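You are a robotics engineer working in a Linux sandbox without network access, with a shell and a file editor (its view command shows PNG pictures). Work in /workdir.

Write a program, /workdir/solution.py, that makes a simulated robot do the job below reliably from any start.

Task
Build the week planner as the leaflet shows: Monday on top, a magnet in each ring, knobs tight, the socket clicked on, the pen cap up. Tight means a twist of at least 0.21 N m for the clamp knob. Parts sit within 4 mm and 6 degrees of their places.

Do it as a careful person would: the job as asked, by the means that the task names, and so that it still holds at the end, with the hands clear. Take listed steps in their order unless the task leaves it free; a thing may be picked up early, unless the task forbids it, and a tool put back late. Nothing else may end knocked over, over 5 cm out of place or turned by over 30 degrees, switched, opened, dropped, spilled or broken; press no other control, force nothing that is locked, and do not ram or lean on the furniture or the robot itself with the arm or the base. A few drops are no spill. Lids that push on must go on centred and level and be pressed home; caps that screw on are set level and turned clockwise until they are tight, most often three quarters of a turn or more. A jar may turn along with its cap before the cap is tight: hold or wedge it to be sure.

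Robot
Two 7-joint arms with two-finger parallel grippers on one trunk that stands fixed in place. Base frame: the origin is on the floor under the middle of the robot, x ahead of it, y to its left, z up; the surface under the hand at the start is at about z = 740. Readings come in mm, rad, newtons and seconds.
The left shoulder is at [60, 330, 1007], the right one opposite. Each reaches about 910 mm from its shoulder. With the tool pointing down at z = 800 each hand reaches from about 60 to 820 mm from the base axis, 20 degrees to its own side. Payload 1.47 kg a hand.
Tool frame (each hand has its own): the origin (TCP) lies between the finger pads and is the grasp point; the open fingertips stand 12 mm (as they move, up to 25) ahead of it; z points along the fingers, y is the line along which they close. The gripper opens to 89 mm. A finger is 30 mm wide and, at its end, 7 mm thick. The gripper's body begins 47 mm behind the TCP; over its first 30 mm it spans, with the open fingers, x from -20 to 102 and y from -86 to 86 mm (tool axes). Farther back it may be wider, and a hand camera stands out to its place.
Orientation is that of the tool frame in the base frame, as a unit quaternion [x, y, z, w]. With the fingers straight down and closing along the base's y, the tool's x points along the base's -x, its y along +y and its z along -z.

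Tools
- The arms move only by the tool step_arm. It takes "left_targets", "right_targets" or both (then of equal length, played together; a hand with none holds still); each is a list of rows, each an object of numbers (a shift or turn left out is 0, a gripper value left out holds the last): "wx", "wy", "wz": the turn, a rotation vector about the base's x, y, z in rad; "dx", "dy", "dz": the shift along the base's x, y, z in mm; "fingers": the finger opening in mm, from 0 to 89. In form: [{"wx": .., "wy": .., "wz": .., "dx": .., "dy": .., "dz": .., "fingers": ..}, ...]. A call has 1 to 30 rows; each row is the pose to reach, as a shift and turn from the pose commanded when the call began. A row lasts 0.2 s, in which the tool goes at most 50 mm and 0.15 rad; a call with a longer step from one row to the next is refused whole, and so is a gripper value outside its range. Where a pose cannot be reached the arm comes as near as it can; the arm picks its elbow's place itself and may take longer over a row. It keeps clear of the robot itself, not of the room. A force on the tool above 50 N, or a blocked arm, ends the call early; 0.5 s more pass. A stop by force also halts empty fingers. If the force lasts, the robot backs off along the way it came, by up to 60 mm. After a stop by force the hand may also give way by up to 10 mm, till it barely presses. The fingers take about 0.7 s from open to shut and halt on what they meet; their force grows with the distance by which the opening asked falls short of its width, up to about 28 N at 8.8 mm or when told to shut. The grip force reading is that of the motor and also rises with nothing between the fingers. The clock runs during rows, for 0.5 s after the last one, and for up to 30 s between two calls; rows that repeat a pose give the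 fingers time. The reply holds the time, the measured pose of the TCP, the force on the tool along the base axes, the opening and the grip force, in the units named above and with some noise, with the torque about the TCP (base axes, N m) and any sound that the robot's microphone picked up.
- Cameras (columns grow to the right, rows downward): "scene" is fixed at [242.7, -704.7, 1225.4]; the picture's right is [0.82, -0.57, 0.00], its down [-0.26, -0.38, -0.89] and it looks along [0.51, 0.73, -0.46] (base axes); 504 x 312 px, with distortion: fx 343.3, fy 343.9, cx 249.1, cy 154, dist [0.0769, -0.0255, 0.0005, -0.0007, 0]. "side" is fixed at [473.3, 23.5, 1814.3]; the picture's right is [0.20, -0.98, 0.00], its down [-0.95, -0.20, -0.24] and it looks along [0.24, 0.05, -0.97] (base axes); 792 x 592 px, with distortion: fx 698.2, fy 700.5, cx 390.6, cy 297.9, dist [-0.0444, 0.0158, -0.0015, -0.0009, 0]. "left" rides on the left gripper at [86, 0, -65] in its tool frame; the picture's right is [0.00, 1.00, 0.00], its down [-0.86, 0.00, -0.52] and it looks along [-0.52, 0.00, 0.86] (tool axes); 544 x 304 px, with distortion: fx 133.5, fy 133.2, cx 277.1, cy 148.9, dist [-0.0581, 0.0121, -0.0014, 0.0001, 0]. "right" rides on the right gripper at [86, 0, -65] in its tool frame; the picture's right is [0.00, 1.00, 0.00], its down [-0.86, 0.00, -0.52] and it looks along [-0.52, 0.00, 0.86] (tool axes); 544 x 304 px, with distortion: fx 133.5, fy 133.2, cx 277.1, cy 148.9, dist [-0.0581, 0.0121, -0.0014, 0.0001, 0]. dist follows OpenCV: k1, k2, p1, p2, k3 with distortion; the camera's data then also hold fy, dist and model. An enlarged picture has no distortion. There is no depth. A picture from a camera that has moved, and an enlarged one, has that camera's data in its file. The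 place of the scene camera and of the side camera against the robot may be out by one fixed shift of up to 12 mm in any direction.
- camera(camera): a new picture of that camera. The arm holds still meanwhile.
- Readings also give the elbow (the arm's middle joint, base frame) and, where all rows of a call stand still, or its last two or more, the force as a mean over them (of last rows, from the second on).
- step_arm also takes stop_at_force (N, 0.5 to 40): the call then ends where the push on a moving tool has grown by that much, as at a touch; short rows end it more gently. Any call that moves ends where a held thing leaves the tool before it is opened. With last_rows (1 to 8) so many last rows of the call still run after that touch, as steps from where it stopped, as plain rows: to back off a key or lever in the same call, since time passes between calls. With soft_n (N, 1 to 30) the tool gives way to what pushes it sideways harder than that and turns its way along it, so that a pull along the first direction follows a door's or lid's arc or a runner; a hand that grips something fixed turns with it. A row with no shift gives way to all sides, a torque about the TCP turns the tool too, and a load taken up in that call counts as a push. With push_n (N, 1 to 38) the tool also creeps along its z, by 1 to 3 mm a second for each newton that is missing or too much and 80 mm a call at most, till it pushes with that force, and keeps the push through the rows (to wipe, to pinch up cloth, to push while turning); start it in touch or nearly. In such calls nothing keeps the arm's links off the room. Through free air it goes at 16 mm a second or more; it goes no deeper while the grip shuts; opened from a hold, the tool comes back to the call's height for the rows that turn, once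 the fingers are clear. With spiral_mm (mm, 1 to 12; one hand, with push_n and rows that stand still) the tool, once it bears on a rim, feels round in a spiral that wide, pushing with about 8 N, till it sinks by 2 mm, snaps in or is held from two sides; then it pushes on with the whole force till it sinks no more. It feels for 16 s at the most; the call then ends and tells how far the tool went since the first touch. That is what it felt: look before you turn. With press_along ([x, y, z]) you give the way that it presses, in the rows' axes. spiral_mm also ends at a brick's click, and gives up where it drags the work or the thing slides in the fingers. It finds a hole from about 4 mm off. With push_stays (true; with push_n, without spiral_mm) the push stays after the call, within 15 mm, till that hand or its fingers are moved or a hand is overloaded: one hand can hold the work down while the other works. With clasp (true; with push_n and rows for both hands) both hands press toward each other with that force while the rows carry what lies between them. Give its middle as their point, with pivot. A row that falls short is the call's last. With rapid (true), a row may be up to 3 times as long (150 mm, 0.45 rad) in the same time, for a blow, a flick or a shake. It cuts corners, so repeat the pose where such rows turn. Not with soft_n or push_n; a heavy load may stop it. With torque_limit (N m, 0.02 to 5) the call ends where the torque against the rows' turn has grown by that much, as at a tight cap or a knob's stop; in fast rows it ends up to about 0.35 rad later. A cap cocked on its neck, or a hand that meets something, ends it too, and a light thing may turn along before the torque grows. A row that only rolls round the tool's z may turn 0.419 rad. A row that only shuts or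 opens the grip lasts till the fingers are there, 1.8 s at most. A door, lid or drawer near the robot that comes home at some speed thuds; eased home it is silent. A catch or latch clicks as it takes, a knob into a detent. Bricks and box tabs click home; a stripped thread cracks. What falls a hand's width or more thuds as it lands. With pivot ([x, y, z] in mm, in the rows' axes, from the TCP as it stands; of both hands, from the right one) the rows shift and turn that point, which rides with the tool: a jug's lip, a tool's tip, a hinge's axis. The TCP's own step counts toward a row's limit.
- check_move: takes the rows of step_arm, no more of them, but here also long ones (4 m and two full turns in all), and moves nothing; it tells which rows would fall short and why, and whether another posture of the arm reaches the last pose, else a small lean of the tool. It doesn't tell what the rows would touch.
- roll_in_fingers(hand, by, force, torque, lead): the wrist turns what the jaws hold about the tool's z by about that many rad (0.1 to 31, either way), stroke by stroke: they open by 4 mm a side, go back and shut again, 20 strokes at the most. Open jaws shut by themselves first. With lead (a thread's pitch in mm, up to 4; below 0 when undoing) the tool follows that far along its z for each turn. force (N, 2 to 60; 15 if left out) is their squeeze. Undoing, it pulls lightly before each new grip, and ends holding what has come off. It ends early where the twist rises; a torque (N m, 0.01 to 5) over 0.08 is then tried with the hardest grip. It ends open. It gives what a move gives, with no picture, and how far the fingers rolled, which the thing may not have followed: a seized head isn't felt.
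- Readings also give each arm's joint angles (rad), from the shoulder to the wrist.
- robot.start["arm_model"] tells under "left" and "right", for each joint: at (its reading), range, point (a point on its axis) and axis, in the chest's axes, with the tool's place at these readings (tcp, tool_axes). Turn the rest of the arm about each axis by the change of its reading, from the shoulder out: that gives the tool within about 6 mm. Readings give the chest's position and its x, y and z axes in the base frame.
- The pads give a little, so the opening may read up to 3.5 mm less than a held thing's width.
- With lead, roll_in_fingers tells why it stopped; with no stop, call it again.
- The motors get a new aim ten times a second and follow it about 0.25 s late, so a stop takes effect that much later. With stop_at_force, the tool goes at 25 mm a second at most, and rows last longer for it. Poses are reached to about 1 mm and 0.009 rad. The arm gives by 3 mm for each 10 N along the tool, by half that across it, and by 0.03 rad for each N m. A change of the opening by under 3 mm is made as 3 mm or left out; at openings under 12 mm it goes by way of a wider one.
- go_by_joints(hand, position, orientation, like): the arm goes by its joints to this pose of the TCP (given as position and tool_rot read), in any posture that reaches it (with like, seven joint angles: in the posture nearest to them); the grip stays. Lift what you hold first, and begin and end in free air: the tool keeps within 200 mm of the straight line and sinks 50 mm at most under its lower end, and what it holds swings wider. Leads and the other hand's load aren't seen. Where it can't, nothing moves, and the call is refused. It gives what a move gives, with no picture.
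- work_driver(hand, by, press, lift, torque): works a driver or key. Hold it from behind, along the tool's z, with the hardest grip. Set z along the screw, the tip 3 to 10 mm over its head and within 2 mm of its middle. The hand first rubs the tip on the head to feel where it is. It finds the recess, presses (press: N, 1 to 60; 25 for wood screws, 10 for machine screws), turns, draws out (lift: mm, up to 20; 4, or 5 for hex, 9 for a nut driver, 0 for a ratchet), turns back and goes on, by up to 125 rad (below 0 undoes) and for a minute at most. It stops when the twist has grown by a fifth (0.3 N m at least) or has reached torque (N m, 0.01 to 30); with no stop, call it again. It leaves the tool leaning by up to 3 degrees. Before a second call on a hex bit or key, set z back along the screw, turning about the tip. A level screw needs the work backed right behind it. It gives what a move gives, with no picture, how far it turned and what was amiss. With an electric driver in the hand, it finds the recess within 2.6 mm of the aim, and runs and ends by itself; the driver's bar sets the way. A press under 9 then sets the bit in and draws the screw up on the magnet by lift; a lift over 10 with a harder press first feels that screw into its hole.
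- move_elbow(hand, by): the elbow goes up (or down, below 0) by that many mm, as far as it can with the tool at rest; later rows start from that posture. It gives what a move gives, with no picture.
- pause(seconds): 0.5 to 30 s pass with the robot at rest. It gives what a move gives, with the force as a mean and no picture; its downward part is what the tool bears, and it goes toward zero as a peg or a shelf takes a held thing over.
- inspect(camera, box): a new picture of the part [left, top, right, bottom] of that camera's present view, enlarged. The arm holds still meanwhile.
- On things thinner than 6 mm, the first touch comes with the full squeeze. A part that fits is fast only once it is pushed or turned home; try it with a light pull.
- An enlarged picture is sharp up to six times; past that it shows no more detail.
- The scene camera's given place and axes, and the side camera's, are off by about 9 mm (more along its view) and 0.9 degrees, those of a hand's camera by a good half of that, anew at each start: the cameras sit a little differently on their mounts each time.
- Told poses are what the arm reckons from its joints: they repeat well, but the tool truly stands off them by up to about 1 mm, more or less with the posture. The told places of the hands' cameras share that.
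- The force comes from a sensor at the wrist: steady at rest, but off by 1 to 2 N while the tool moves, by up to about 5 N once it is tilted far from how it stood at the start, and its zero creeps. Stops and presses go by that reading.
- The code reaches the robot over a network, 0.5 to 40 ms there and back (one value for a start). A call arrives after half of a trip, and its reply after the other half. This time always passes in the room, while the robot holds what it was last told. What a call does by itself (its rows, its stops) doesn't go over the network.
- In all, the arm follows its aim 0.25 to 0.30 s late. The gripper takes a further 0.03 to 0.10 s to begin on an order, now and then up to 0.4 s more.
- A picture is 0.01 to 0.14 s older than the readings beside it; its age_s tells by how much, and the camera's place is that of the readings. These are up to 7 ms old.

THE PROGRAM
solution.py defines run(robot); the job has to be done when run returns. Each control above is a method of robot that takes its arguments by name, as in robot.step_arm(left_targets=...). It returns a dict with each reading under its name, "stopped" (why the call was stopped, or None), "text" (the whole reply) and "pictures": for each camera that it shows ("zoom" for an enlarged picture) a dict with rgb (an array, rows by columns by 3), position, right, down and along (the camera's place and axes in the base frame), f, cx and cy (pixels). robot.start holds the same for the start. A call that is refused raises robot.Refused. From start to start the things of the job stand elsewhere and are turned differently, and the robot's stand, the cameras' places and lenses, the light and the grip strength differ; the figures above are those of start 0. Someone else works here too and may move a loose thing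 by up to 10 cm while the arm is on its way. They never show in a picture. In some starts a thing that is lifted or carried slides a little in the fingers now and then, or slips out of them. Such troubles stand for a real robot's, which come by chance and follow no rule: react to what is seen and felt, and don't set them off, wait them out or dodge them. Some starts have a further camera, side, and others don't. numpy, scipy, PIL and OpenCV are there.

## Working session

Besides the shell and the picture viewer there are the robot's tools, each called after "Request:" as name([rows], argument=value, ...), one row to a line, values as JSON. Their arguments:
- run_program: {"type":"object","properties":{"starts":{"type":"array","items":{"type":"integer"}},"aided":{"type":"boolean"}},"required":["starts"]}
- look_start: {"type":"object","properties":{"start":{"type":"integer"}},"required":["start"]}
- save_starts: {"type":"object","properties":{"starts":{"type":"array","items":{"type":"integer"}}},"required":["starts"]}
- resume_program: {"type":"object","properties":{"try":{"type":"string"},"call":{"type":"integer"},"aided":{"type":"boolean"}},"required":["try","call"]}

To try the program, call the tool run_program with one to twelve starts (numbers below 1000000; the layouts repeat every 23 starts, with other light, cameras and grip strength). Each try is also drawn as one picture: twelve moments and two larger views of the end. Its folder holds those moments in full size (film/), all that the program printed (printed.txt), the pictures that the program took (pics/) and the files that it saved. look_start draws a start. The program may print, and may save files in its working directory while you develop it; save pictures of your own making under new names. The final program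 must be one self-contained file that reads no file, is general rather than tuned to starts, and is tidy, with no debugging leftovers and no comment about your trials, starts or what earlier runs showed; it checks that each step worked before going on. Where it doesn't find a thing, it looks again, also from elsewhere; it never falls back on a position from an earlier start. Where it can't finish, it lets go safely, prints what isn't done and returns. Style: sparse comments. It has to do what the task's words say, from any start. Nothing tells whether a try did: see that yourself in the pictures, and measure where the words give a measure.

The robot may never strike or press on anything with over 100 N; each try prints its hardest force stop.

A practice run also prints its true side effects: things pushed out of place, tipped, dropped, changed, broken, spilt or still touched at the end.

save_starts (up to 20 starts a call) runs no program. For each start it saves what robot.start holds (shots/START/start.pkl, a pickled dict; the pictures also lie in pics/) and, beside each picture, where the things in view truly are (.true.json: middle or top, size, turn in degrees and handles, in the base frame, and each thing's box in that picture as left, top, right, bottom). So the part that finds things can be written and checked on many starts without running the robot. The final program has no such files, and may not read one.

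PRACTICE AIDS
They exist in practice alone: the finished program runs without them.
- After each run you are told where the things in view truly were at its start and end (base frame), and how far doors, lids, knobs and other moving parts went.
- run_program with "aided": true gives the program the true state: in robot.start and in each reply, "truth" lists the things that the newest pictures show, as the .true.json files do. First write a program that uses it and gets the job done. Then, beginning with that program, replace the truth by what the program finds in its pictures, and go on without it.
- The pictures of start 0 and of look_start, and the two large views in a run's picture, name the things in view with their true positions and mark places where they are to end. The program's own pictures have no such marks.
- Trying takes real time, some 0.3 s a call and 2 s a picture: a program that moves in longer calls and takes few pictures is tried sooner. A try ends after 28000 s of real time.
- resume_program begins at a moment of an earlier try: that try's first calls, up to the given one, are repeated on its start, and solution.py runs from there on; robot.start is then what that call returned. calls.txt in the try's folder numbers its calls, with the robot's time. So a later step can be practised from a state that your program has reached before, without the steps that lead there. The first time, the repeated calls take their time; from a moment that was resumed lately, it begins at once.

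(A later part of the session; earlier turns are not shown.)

```bash
cd /workdir && ls && wc -l src/* probes/log.py && cat build.sh
```

```text
bak
build.sh
cfg.json
cfg.py
core0.py
core1.py
d2.sh
dev.py
dims.py
dry.py
dry_hooks.py
ed.py
ev.sh
fitbase.py
fitbase2.py
fitfinger.py
kin.py
last.sh
layouts.pkl
lib.py
mklay.py
mont.py
pics
pics.py
probes
runs
shots
show.py
slides.py
solution.py
sq
src
start0
t1.py
t10.py
t11.py
t12.py
t13.py
t14.py
t15.py
t16.py
t2.py
t20.py
t21.py
t22.py
t23.py
t24.py
t3.py
t4.py
t5.py
t6.py
t7.py
t8.py
t9.py
tmp
   194 src/a_geometry.py
   160 src/b_arm.py
   200 src/c_vision.py
   229 src/d_kit.py
   350 src/e_motion.py
   129 src/f_survey.py
   145 src/g_plan.py
   500 src/h_handling.py
   265 src/i_job.py
   161 probes/log.py
  2333 total
#!/bin/bash
# usage: build.sh [extra dev files...]
cd /workdir
cat src/*.py "$@" > solution.py
(cd /workdir/tmp && python3 -c "import runpy; runpy.run_path('/workdir/solution.py')['run']") && wc -l solution.py
```

```bash
cd /workdir && wc -c src/* && cat src/a_geometry.py src/b_arm.py
```

```text
  7393 src/a_geometry.py
  8458 src/b_arm.py
 10884 src/c_vision.py
 13487 src/d_kit.py
 17417 src/e_motion.py
  7794 src/f_survey.py
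  7544 src/g_plan.py
 28281 src/h_handling.py
 13762 src/i_job.py
115020 total
"""Builds the week planner with two arms, guided by the hand cameras and the wrist force sensors."""
import contextlib
import itertools

import cv2
import numpy as np
from scipy.ndimage import maximum_filter1d
from scipy.spatial.transform import Rotation

TABLE = 740.0
MARGIN = 22.0
JOINT_WEIGHTS = np.array([1, 1, 0.8, 0.8, 0.55, 0.6, 0.35])

# ---------------------------------------------------------------- geometry

X, Y, Z = np.eye(3)


def unit(v):
    return v / np.maximum(np.linalg.norm(v, axis=-1, keepdims=True), 1e-9)


def turn(vector):
    return cv2.Rodrigues(np.asarray(vector, float))[0]


def turn_vector(R):
    return Rotation.from_matrix(R).as_rotvec()


def about(axis, degrees):
    return turn(np.asarray(axis, float) * np.radians(degrees))


def frame(position=(0, 0, 0), R=np.eye(3)):
    T = np.eye(4)
    T[:3, :3], T[:3, 3] = R, position
    return T


def inverse(T):
    return frame(-T[:3, :3].T @ T[:3, 3], T[:3, :3].T)


def placed(T, points):
    return np.asarray(points, float) @ T[:3, :3].T + T[:3, 3]


def shifted(T, offset):
    return frame(T[:3, 3] + offset, T[:3, :3])


def turned(T, R, pivot):
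    return frame(pivot + R @ (T[:3, 3] - pivot), R @ T[:3, :3])


def gap(A, B):
    """Distance in mm and angle in degrees between two poses."""
    cosine = np.clip((np.sum(A[:3, :3] * B[:3, :3]) - 1) / 2, -1, 1)
    return np.linalg.norm(A[:3, 3] - B[:3, 3]), np.degrees(np.arccos(cosine))


def heading(v):
    return np.degrees(np.arctan2(v[1], v[0]))


def tool_axes(yaw, pitch):
    """Fingers down and the camera toward yaw, then the fingers raised toward yaw by pitch."""
    return about(Z, yaw) @ about(Y, -pitch) @ np.diag([1.0, -1, -1])


class Shape:
    """Convex solids, and sample points on the edges that a camera can see of them."""

    def __init__(self, spacing=2.0):
        self.spacing, self.rows, self.solids, self.hulls = spacing, [], [], []

    def line(self, a, b, n1, n2, smooth=False):
        a, b = np.asarray(a, float), np.asarray(b, float)
        length = np.linalg.norm(b - a)
        count = max(1, int(length / self.spacing))
        for s in (np.arange(count) + 0.5) / count:
            self.rows.append(np.r_[a + s * (b - a), (b - a) / length, n1, n2, smooth])
        return self

    def loop(self, points, normal):
        for a, b in zip(points, np.roll(points, -1, 0)):
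            self.line(a, b, normal, normal)
        return self

    def solid(self, low, high, smooth=False, rims=(True, True)):
        sides = unit(np.cross(np.roll(low, -1, 0) - low, high - low))
        up = unit(np.cross(low[1] - low[0], low[2] - low[1]))
        for i in range(len(low)):
            self.line(low[i], high[i], sides[i - 1], sides[i], smooth)
            for ring, cap, shown in zip((low, high), (-up, up), rims):
                self.line(ring[i - 1], ring[i], sides[i - 1], cap, not shown)
        normals = np.vstack([sides, -up, up])
        self.solids.append((normals, np.sum(normals * np.vstack([low, low[0], high[0]]), 1)))
        self.hulls.append(np.vstack([low, high]))
        return self

    def box(self, x, y, z):
        return self.solid(rectangle(x, y, z[0]), rectangle(x, y, z[1]))

    def cone(self, r, z, centre=(0, 0), rims=(True, True)):
        return self.solid(circle(r[0], z[0], centre), circle(r[1], z[1], centre), True, rims)

    def include(self, other, T):
        R = T[:3, :3]
        self.rows += [np.r_[placed(T, row[:3]), (row[3:12].reshape(3, 3) @ R.T).ravel(), row[12]] for row in other.rows]
        self.solids += [(normals @ R.T, offsets + normals @ R.T @ T[:3, 3]) for normals, offsets in other.solids]
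        self.hulls += [placed(T, hull) for hull in other.hulls]

    def done(self):
        rows = np.array(self.rows)
        self.points, self.tangents, self.n1, self.n2 = np.split(rows[:, :12], 4, 1)
        self.smooth = rows[:, 12] > 0
        self.corners = np.vstack(self.hulls or [self.points])
        self.low, self.high = self.corners.min(0), self.corners.max(0)
        self.middle = (self.low + self.high) / 2
        self.boxes = Boxes.spanning([np.c_[hull.min(0), hull.max(0)] for hull in self.hulls])
        return self


def rectangle(x, y, z):
    return np.array([(x[0], y[0], z), (x[1], y[0], z), (x[1], y[1], z), (x[0], y[1], z)], float)


def circle(radius, z, centre=(0, 0), count=32):
    a = np.arange(count) * 2 * np.pi / count
    return np.c_[centre[0] + radius * np.cos(a), centre[1] + radius * np.sin(a), np.full(count, z)]


def hidden(points, eye, solids, margin):
    """Which points have one of the convex solids, grown by margin, between them and the eye."""
    result = np.zeros(len(points), bool)
    for normals, offsets in solids:
        room, rate = offsets + margin - points @ normals.T, (eye - points) @ normals.T
        t = room / np.where(np.abs(rate) < 1e-9, 1e-9, rate)
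        enter, leave = np.where(rate <= -1e-9, t, 0).max(1), np.where(rate > -1e-9, t, 1).min(1)
        result |= np.maximum(enter, 0) < np.minimum(leave, 1)
    return result


class Boxes:
    """Oriented boxes: centres, axes as columns, half sizes."""

    def __init__(self, centres, axes, halves):
        self.centres, self.axes, self.halves = centres, axes, halves

    @staticmethod
    def spanning(limits):
        limits = np.array(limits, float).reshape(-1, 3, 2)
        return Boxes(limits.mean(2), np.tile(np.eye(3), (len(limits), 1, 1)), np.ptp(limits, axis=2) / 2)

    @staticmethod
    def join(groups):
        groups = [Boxes.spanning([])] + list(groups)
        return Boxes(*(np.concatenate([getattr(g, k) for g in groups]) for k in ('centres', 'axes', 'halves')))

    def at(self, T):
        return Boxes(placed(T, self.centres), T[:3, :3] @ self.axes, self.halves)

    def only(self, chosen):
        return Boxes(self.centres[chosen], self.axes[chosen], self.halves[chosen])

    def local(self, points):
        return (points[None] - self.centres[:, None]) @ self.axes

    def distances(self, points):
        """From each box (rows) to each point (columns)."""
        return np.linalg.norm(np.maximum(np.abs(self.local(points)) - self.halves[:, None], 0), axis=2)

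    def clearance(self, other, enough=30.0):
        """Smallest gap between the two sets by separating axes; below zero where they overlap."""
        near = other.distances(self.centres) - np.linalg.norm(self.halves, axis=1) < enough
        j, i = np.nonzero(near)
        if not len(i):
            return enough
        A, B = self.axes[i].transpose(0, 2, 1), other.axes[j].transpose(0, 2, 1)
        axes = unit(np.concatenate([A, B, np.cross(A[:, :, None], B[:, None]).reshape(-1, 9, 3)], 1))
        apart = np.abs(axes @ (self.centres[i] - other.centres[j])[..., None])
        extent = (np.abs(axes @ self.axes[i]) @ self.halves[i][..., None]
                  + np.abs(axes @ other.axes[j]) @ other.halves[j][..., None])
        gaps = np.where(np.abs(axes).sum(2) > 0.5, (apart - extent)[..., 0], -np.inf)
        return min(enough, gaps.max(1).min())

    def hide(self, points, eye, margin):
        start, size = self.local(points), self.halves[:, None] + margin
        ray = self.local(eye[None]) - start
        ray = np.where(np.abs(ray) < 1e-9, 1e-9, ray)
        a, b = (-size - start) / ray, (size - start) / ray
        return (np.maximum(np.minimum(a, b).max(2), 0) < np.minimum(np.maximum(a, b).min(2), 1)).any(0)


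# ---------------------------------------------------------------- the arms

class Trouble(Exception):
    """A step did not go as planned, and may be tried again."""


class DeadEnd(Exception):
    """A step has failed for good."""


def finger_advance(opening):
    return np.sqrt(55 ** 2 - (opening / 2 - 9) ** 2) - 42.04


def fingertip(opening):
    return 11.5 + finger_advance(opening)


def gripper_boxes(opening):
    a, tip = opening / 2, fingertip(opening)
    finger = np.array([[(-16, 16), (a, a + 7), (tip - 42, tip)],
                       [(-8.5, 8.5), (a + 7, a + 14.5), (tip - 45, tip - 8)],
                       [(-14.5, 14.5), (min(a + 3, 14), a + 18), (-47, min(tip - 38, -36 if a > 25 else 0))],
                       [(-7, 7), (a + 14, a + 32), (-60, tip - 42)],
                       [(-7, 7), (a + 14, 57 + 0.34 * opening), (-85, tip - 54)]])
    body = [[(-24, 24), (-53, 53), (-80, -45)], [(-36, 36), (-53, 53), (-150, -80)],
            [(-59, -30), (-25, 25), (-120, -78)], [(70, 111), (-16, 16), (-100, -58)],
            [(36, 80), (-7, 7), (-125, -85)]]
    return Boxes.spanning(np.concatenate([finger, finger * [[1], [-1], [1]], body]))


def finger_outline(opening):
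    """Edges of the two fingers that the hand's own camera sees against the table."""
    lines = [((15.91, 6.9, -2 if opening > 70 else 1), (15.91, 6.9, 7.5), X, Y),
             ((15.18, 2.6, 10.21), (15.18, 6.2, 10.21), X, Z), ((-10, 0, 10.54), (10, 0, 10.54), -Y, Z),
             ((-14.53, 0, -25), (-14.53, 0, 6), -Y, -X)]
    if opening < 70:
        lines.append(((8.07, 13.79, -18), (8.07, 13.79, -4), X, Y))
    if opening < 30:
        lines.append(((5.51, 9, 2.82), (5.51, 12, 2.82), X, Z))
    shape, offset = Shape(1.0), np.array([0, opening / 2, finger_advance(opening)])
    for (a, b, n1, n2), mirror in itertools.product(lines, ([1, 1, 1], [1, -1, 1])):
        shape.line((a + offset) * mirror, (b + offset) * mirror, n1 * mirror, n2 * mirror)
    return shape.done()


def spin(axis, angles):
    """Rotation matrices about one axis, for an array of angles."""
    K, angles = np.cross(np.eye(3), axis), np.asarray(angles)[..., None, None]
    return np.eye(3) + np.sin(angles) * K + (1 - np.cos(angles)) * (K @ K)


class Chain:
    """Kinematics of one arm, kept as it stands with all joints at zero."""

    def __init__(self, model, chest):
        self.points, self.axes = placed(chest, model['point']), unit(np.array(model['axis'])) @ chest[:3, :3].T
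        self.tool = chest @ frame(model['tcp'], Rotation.from_matrix(np.array(model['tool_axes']).T).as_matrix())
        self.tool, self.points, self.axes = (v[0] for v in self.forward(-np.array(model['at']))[:3])
        self.limits = np.array(model['range']) + [0.1, -0.1]
        self.limits[3, 0], self.limits[5] = 0.72, np.clip(self.limits[5], -1.45, 2.3)
        shoulder, elbow, wrist = self.points[[1, 3, 5]]
        flange = placed(self.tool, [0, 0, -150])
        self.balls = [(2, (shoulder + elbow) / 2, 70), (3, elbow, 70), (3, wrist - [-30, 0, 260], 65),
                      (4, wrist - [0, 0, 170], 62), (4, wrist - [0, 0, 85], 68), (4, wrist, 72),
                      (5, flange - [0, 0, 95], 62), (5, flange - [0, 0, 35], 50)]

    def forward(self, q):
        """For rows of joint angles: tool poses, joint points, joint axes and the links' motions."""
        q = np.atleast_2d(q)
        G, links = np.tile(np.eye(4), (len(q), 1, 1)), []
        for point, axis, angles in zip(self.points, self.axes, q.T):
            step = np.tile(np.eye(4), (len(q), 1, 1))
            step[:, :3, :3] = spin(axis, angles)
            step[:, :3, 3] = point - step[:, :3, :3] @ point
            G = G @ step
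            links.append(G)
        links = np.stack(links, 1)
        points = np.einsum('njab,jb->nja', links[..., :3, :3], self.points) + links[..., :3, 3]
        return G @ self.tool, points, np.einsum('njab,jb->nja', links[..., :3, :3], self.axes), links

    def jacobians(self, q):
        T, points, axes, _ = self.forward(q)
        return T, np.concatenate([np.cross(axes, T[:, None, :3, 3] - points) / 300, axes], 2).transpose(0, 2, 1)

    def agility(self, q):
        return np.linalg.svd(self.jacobians(q)[1], compute_uv=False)[:, -1]

    def spheres(self, links):
        centres = [links[:, i, :3, :3] @ centre + links[:, i, :3, 3] for i, centre, _ in self.balls]
        return np.stack(centres, 1), np.array([radius for _, _, radius in self.balls])

    def postures(self, T):
        """All postures that give this tool pose, in closed form over a range of the last joint."""
        signs = np.sign(self.axes @ (Y + Z))
        shoulder, elbow, wrist = self.points[[1, 3, 5]]
        last = np.linspace(*self.limits[6], 120)
        G = T @ inverse(self.tool)
        R6 = G[:3, :3] @ spin(self.axes[6], -last)
        span = placed(G, self.points[6]) + R6 @ (wrist - self.points[6]) - shoulder
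        upper, fore = elbow - shoulder, wrist - elbow
        a, b = np.linalg.norm(upper), np.linalg.norm(fore)
        bend = (np.sum(span ** 2, 1) - a * a - b * b) / (2 * a * b)
        q4 = np.arccos(np.clip(bend, -1, 1)) + np.arctan2(upper[0], upper[2]) - np.arctan2(fore[0], fore[2])
        R4 = spin(Y, q4)
        u, u0, hinge = unit(span), unit(upper + R4 @ fore), R6[:, :, 1]
        lead, tilt = np.sum(R4[:, :, 2] * u0, 1), np.sum(hinge * u, 1)
        m0, e = unit(R4[:, :, 2] - lead[:, None] * u0), unit(hinge - tilt[:, None] * u)
        swivel = -lead * tilt / np.sqrt(np.maximum((1 - lead ** 2) * (1 - tilt ** 2), 1e-12))
        found = []
        for side, fold in itertools.product((1, -1), repeat=2):
            m = swivel[:, None] * e + side * np.sqrt(np.maximum(1 - swivel ** 2, 0))[:, None] * np.cross(u, e)
            R3 = np.stack([u, m, np.cross(u, m)], 2) @ np.stack([u0, m0, np.cross(u0, m0)], 1)
            M = (R3 @ R4).transpose(0, 2, 1) @ R6
            q = np.c_[np.arctan2(fold * R3[:, 1, 2], fold * R3[:, 0, 2]), fold * np.arccos(np.clip(R3[:, 2, 2], -1, 1)),
                      np.arctan2(fold * R3[:, 2, 1], -fold * R3[:, 2, 0]), q4, np.arctan2(-M[:, 0, 1], M[:, 1, 1]),
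                      np.arctan2(-M[:, 2, 0], M[:, 2, 2]), last * signs[6]] * signs
            q[:, 5] = (q[:, 5] + 2) % (2 * np.pi) - 2
            found.append(q[(np.abs(bend) < 1) & (np.abs(swivel) < 1) & (self.margins(q) > 0)])
        return np.vstack(found)

    def margins(self, q):
        return np.minimum(q - self.limits[:, 0], self.limits[:, 1] - q).min(-1)

    def follow(self, q, poses):
        """Where rows of postures get to when the tool runs through the poses; and whether they manage."""
        q, good, trail = np.array(q), np.ones(len(q), bool), []
        for goal in poses:
            for _ in range(3):
                T, J = self.jacobians(q)
                error = np.c_[(goal[:3, 3] - T[:, :3, 3]) / 300,
                              turn_vector(goal[:3, :3] @ T[:, :3, :3].transpose(0, 2, 1))]
                Jt = J.transpose(0, 2, 1)
                q = q + (Jt @ np.linalg.solve(J @ Jt + 2e-4 * np.eye(6), error[..., None]))[..., 0]
            good &= (np.linalg.norm(error, axis=1) < 0.004) & (self.margins(q) > 0.005)
            trail.append(q)
        return np.stack(trail, 1), good

    def nudged(self, q, points):
        """The postures, changed as little as may be to bring the TCP to the points."""
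        for _ in range(5):
            T, J = self.jacobians(q)
            q = q + (np.linalg.pinv(J[:, :3]) @ np.clip((points - T[:, :3, 3]) / 300, -0.5, 0.5)[..., None])[..., 0]
        return q

    def discomfort(self, q):
        elbow = self.forward(q)[1][:, 3] - self.points[1]
        inward = -elbow[:, 1] * np.sign(self.points[1, 1])
        return (0.25 / (self.agility(q) + 0.01) + 0.15 / (self.margins(q).clip(0) + 0.08)
                + (np.maximum(120 - elbow[:, 2], 0) / 120) ** 2 + (np.maximum(inward - 60, 0) / 110) ** 2
                + 0.3 * np.maximum(np.abs(q[:, 0]) - 1.2, 0) + 0.3 * np.maximum(np.abs(q[:, 2]) - 1.5, 0))


def between(A, B, step=25.0, degrees=6.0):
    """Evenly spaced poses on the straight way from A, ending with B."""
    shift, twist = B[:3, 3] - A[:3, 3], turn_vector(B[:3, :3] @ A[:3, :3].T)
    count = int(np.ceil(max(np.linalg.norm(shift) / step, np.degrees(np.linalg.norm(twist)) / degrees, 1e-6)))
    return [frame(A[:3, 3] + s * shift, turn(s * twist) @ A[:3, :3]) for s in np.arange(1, count + 1) / count]
```

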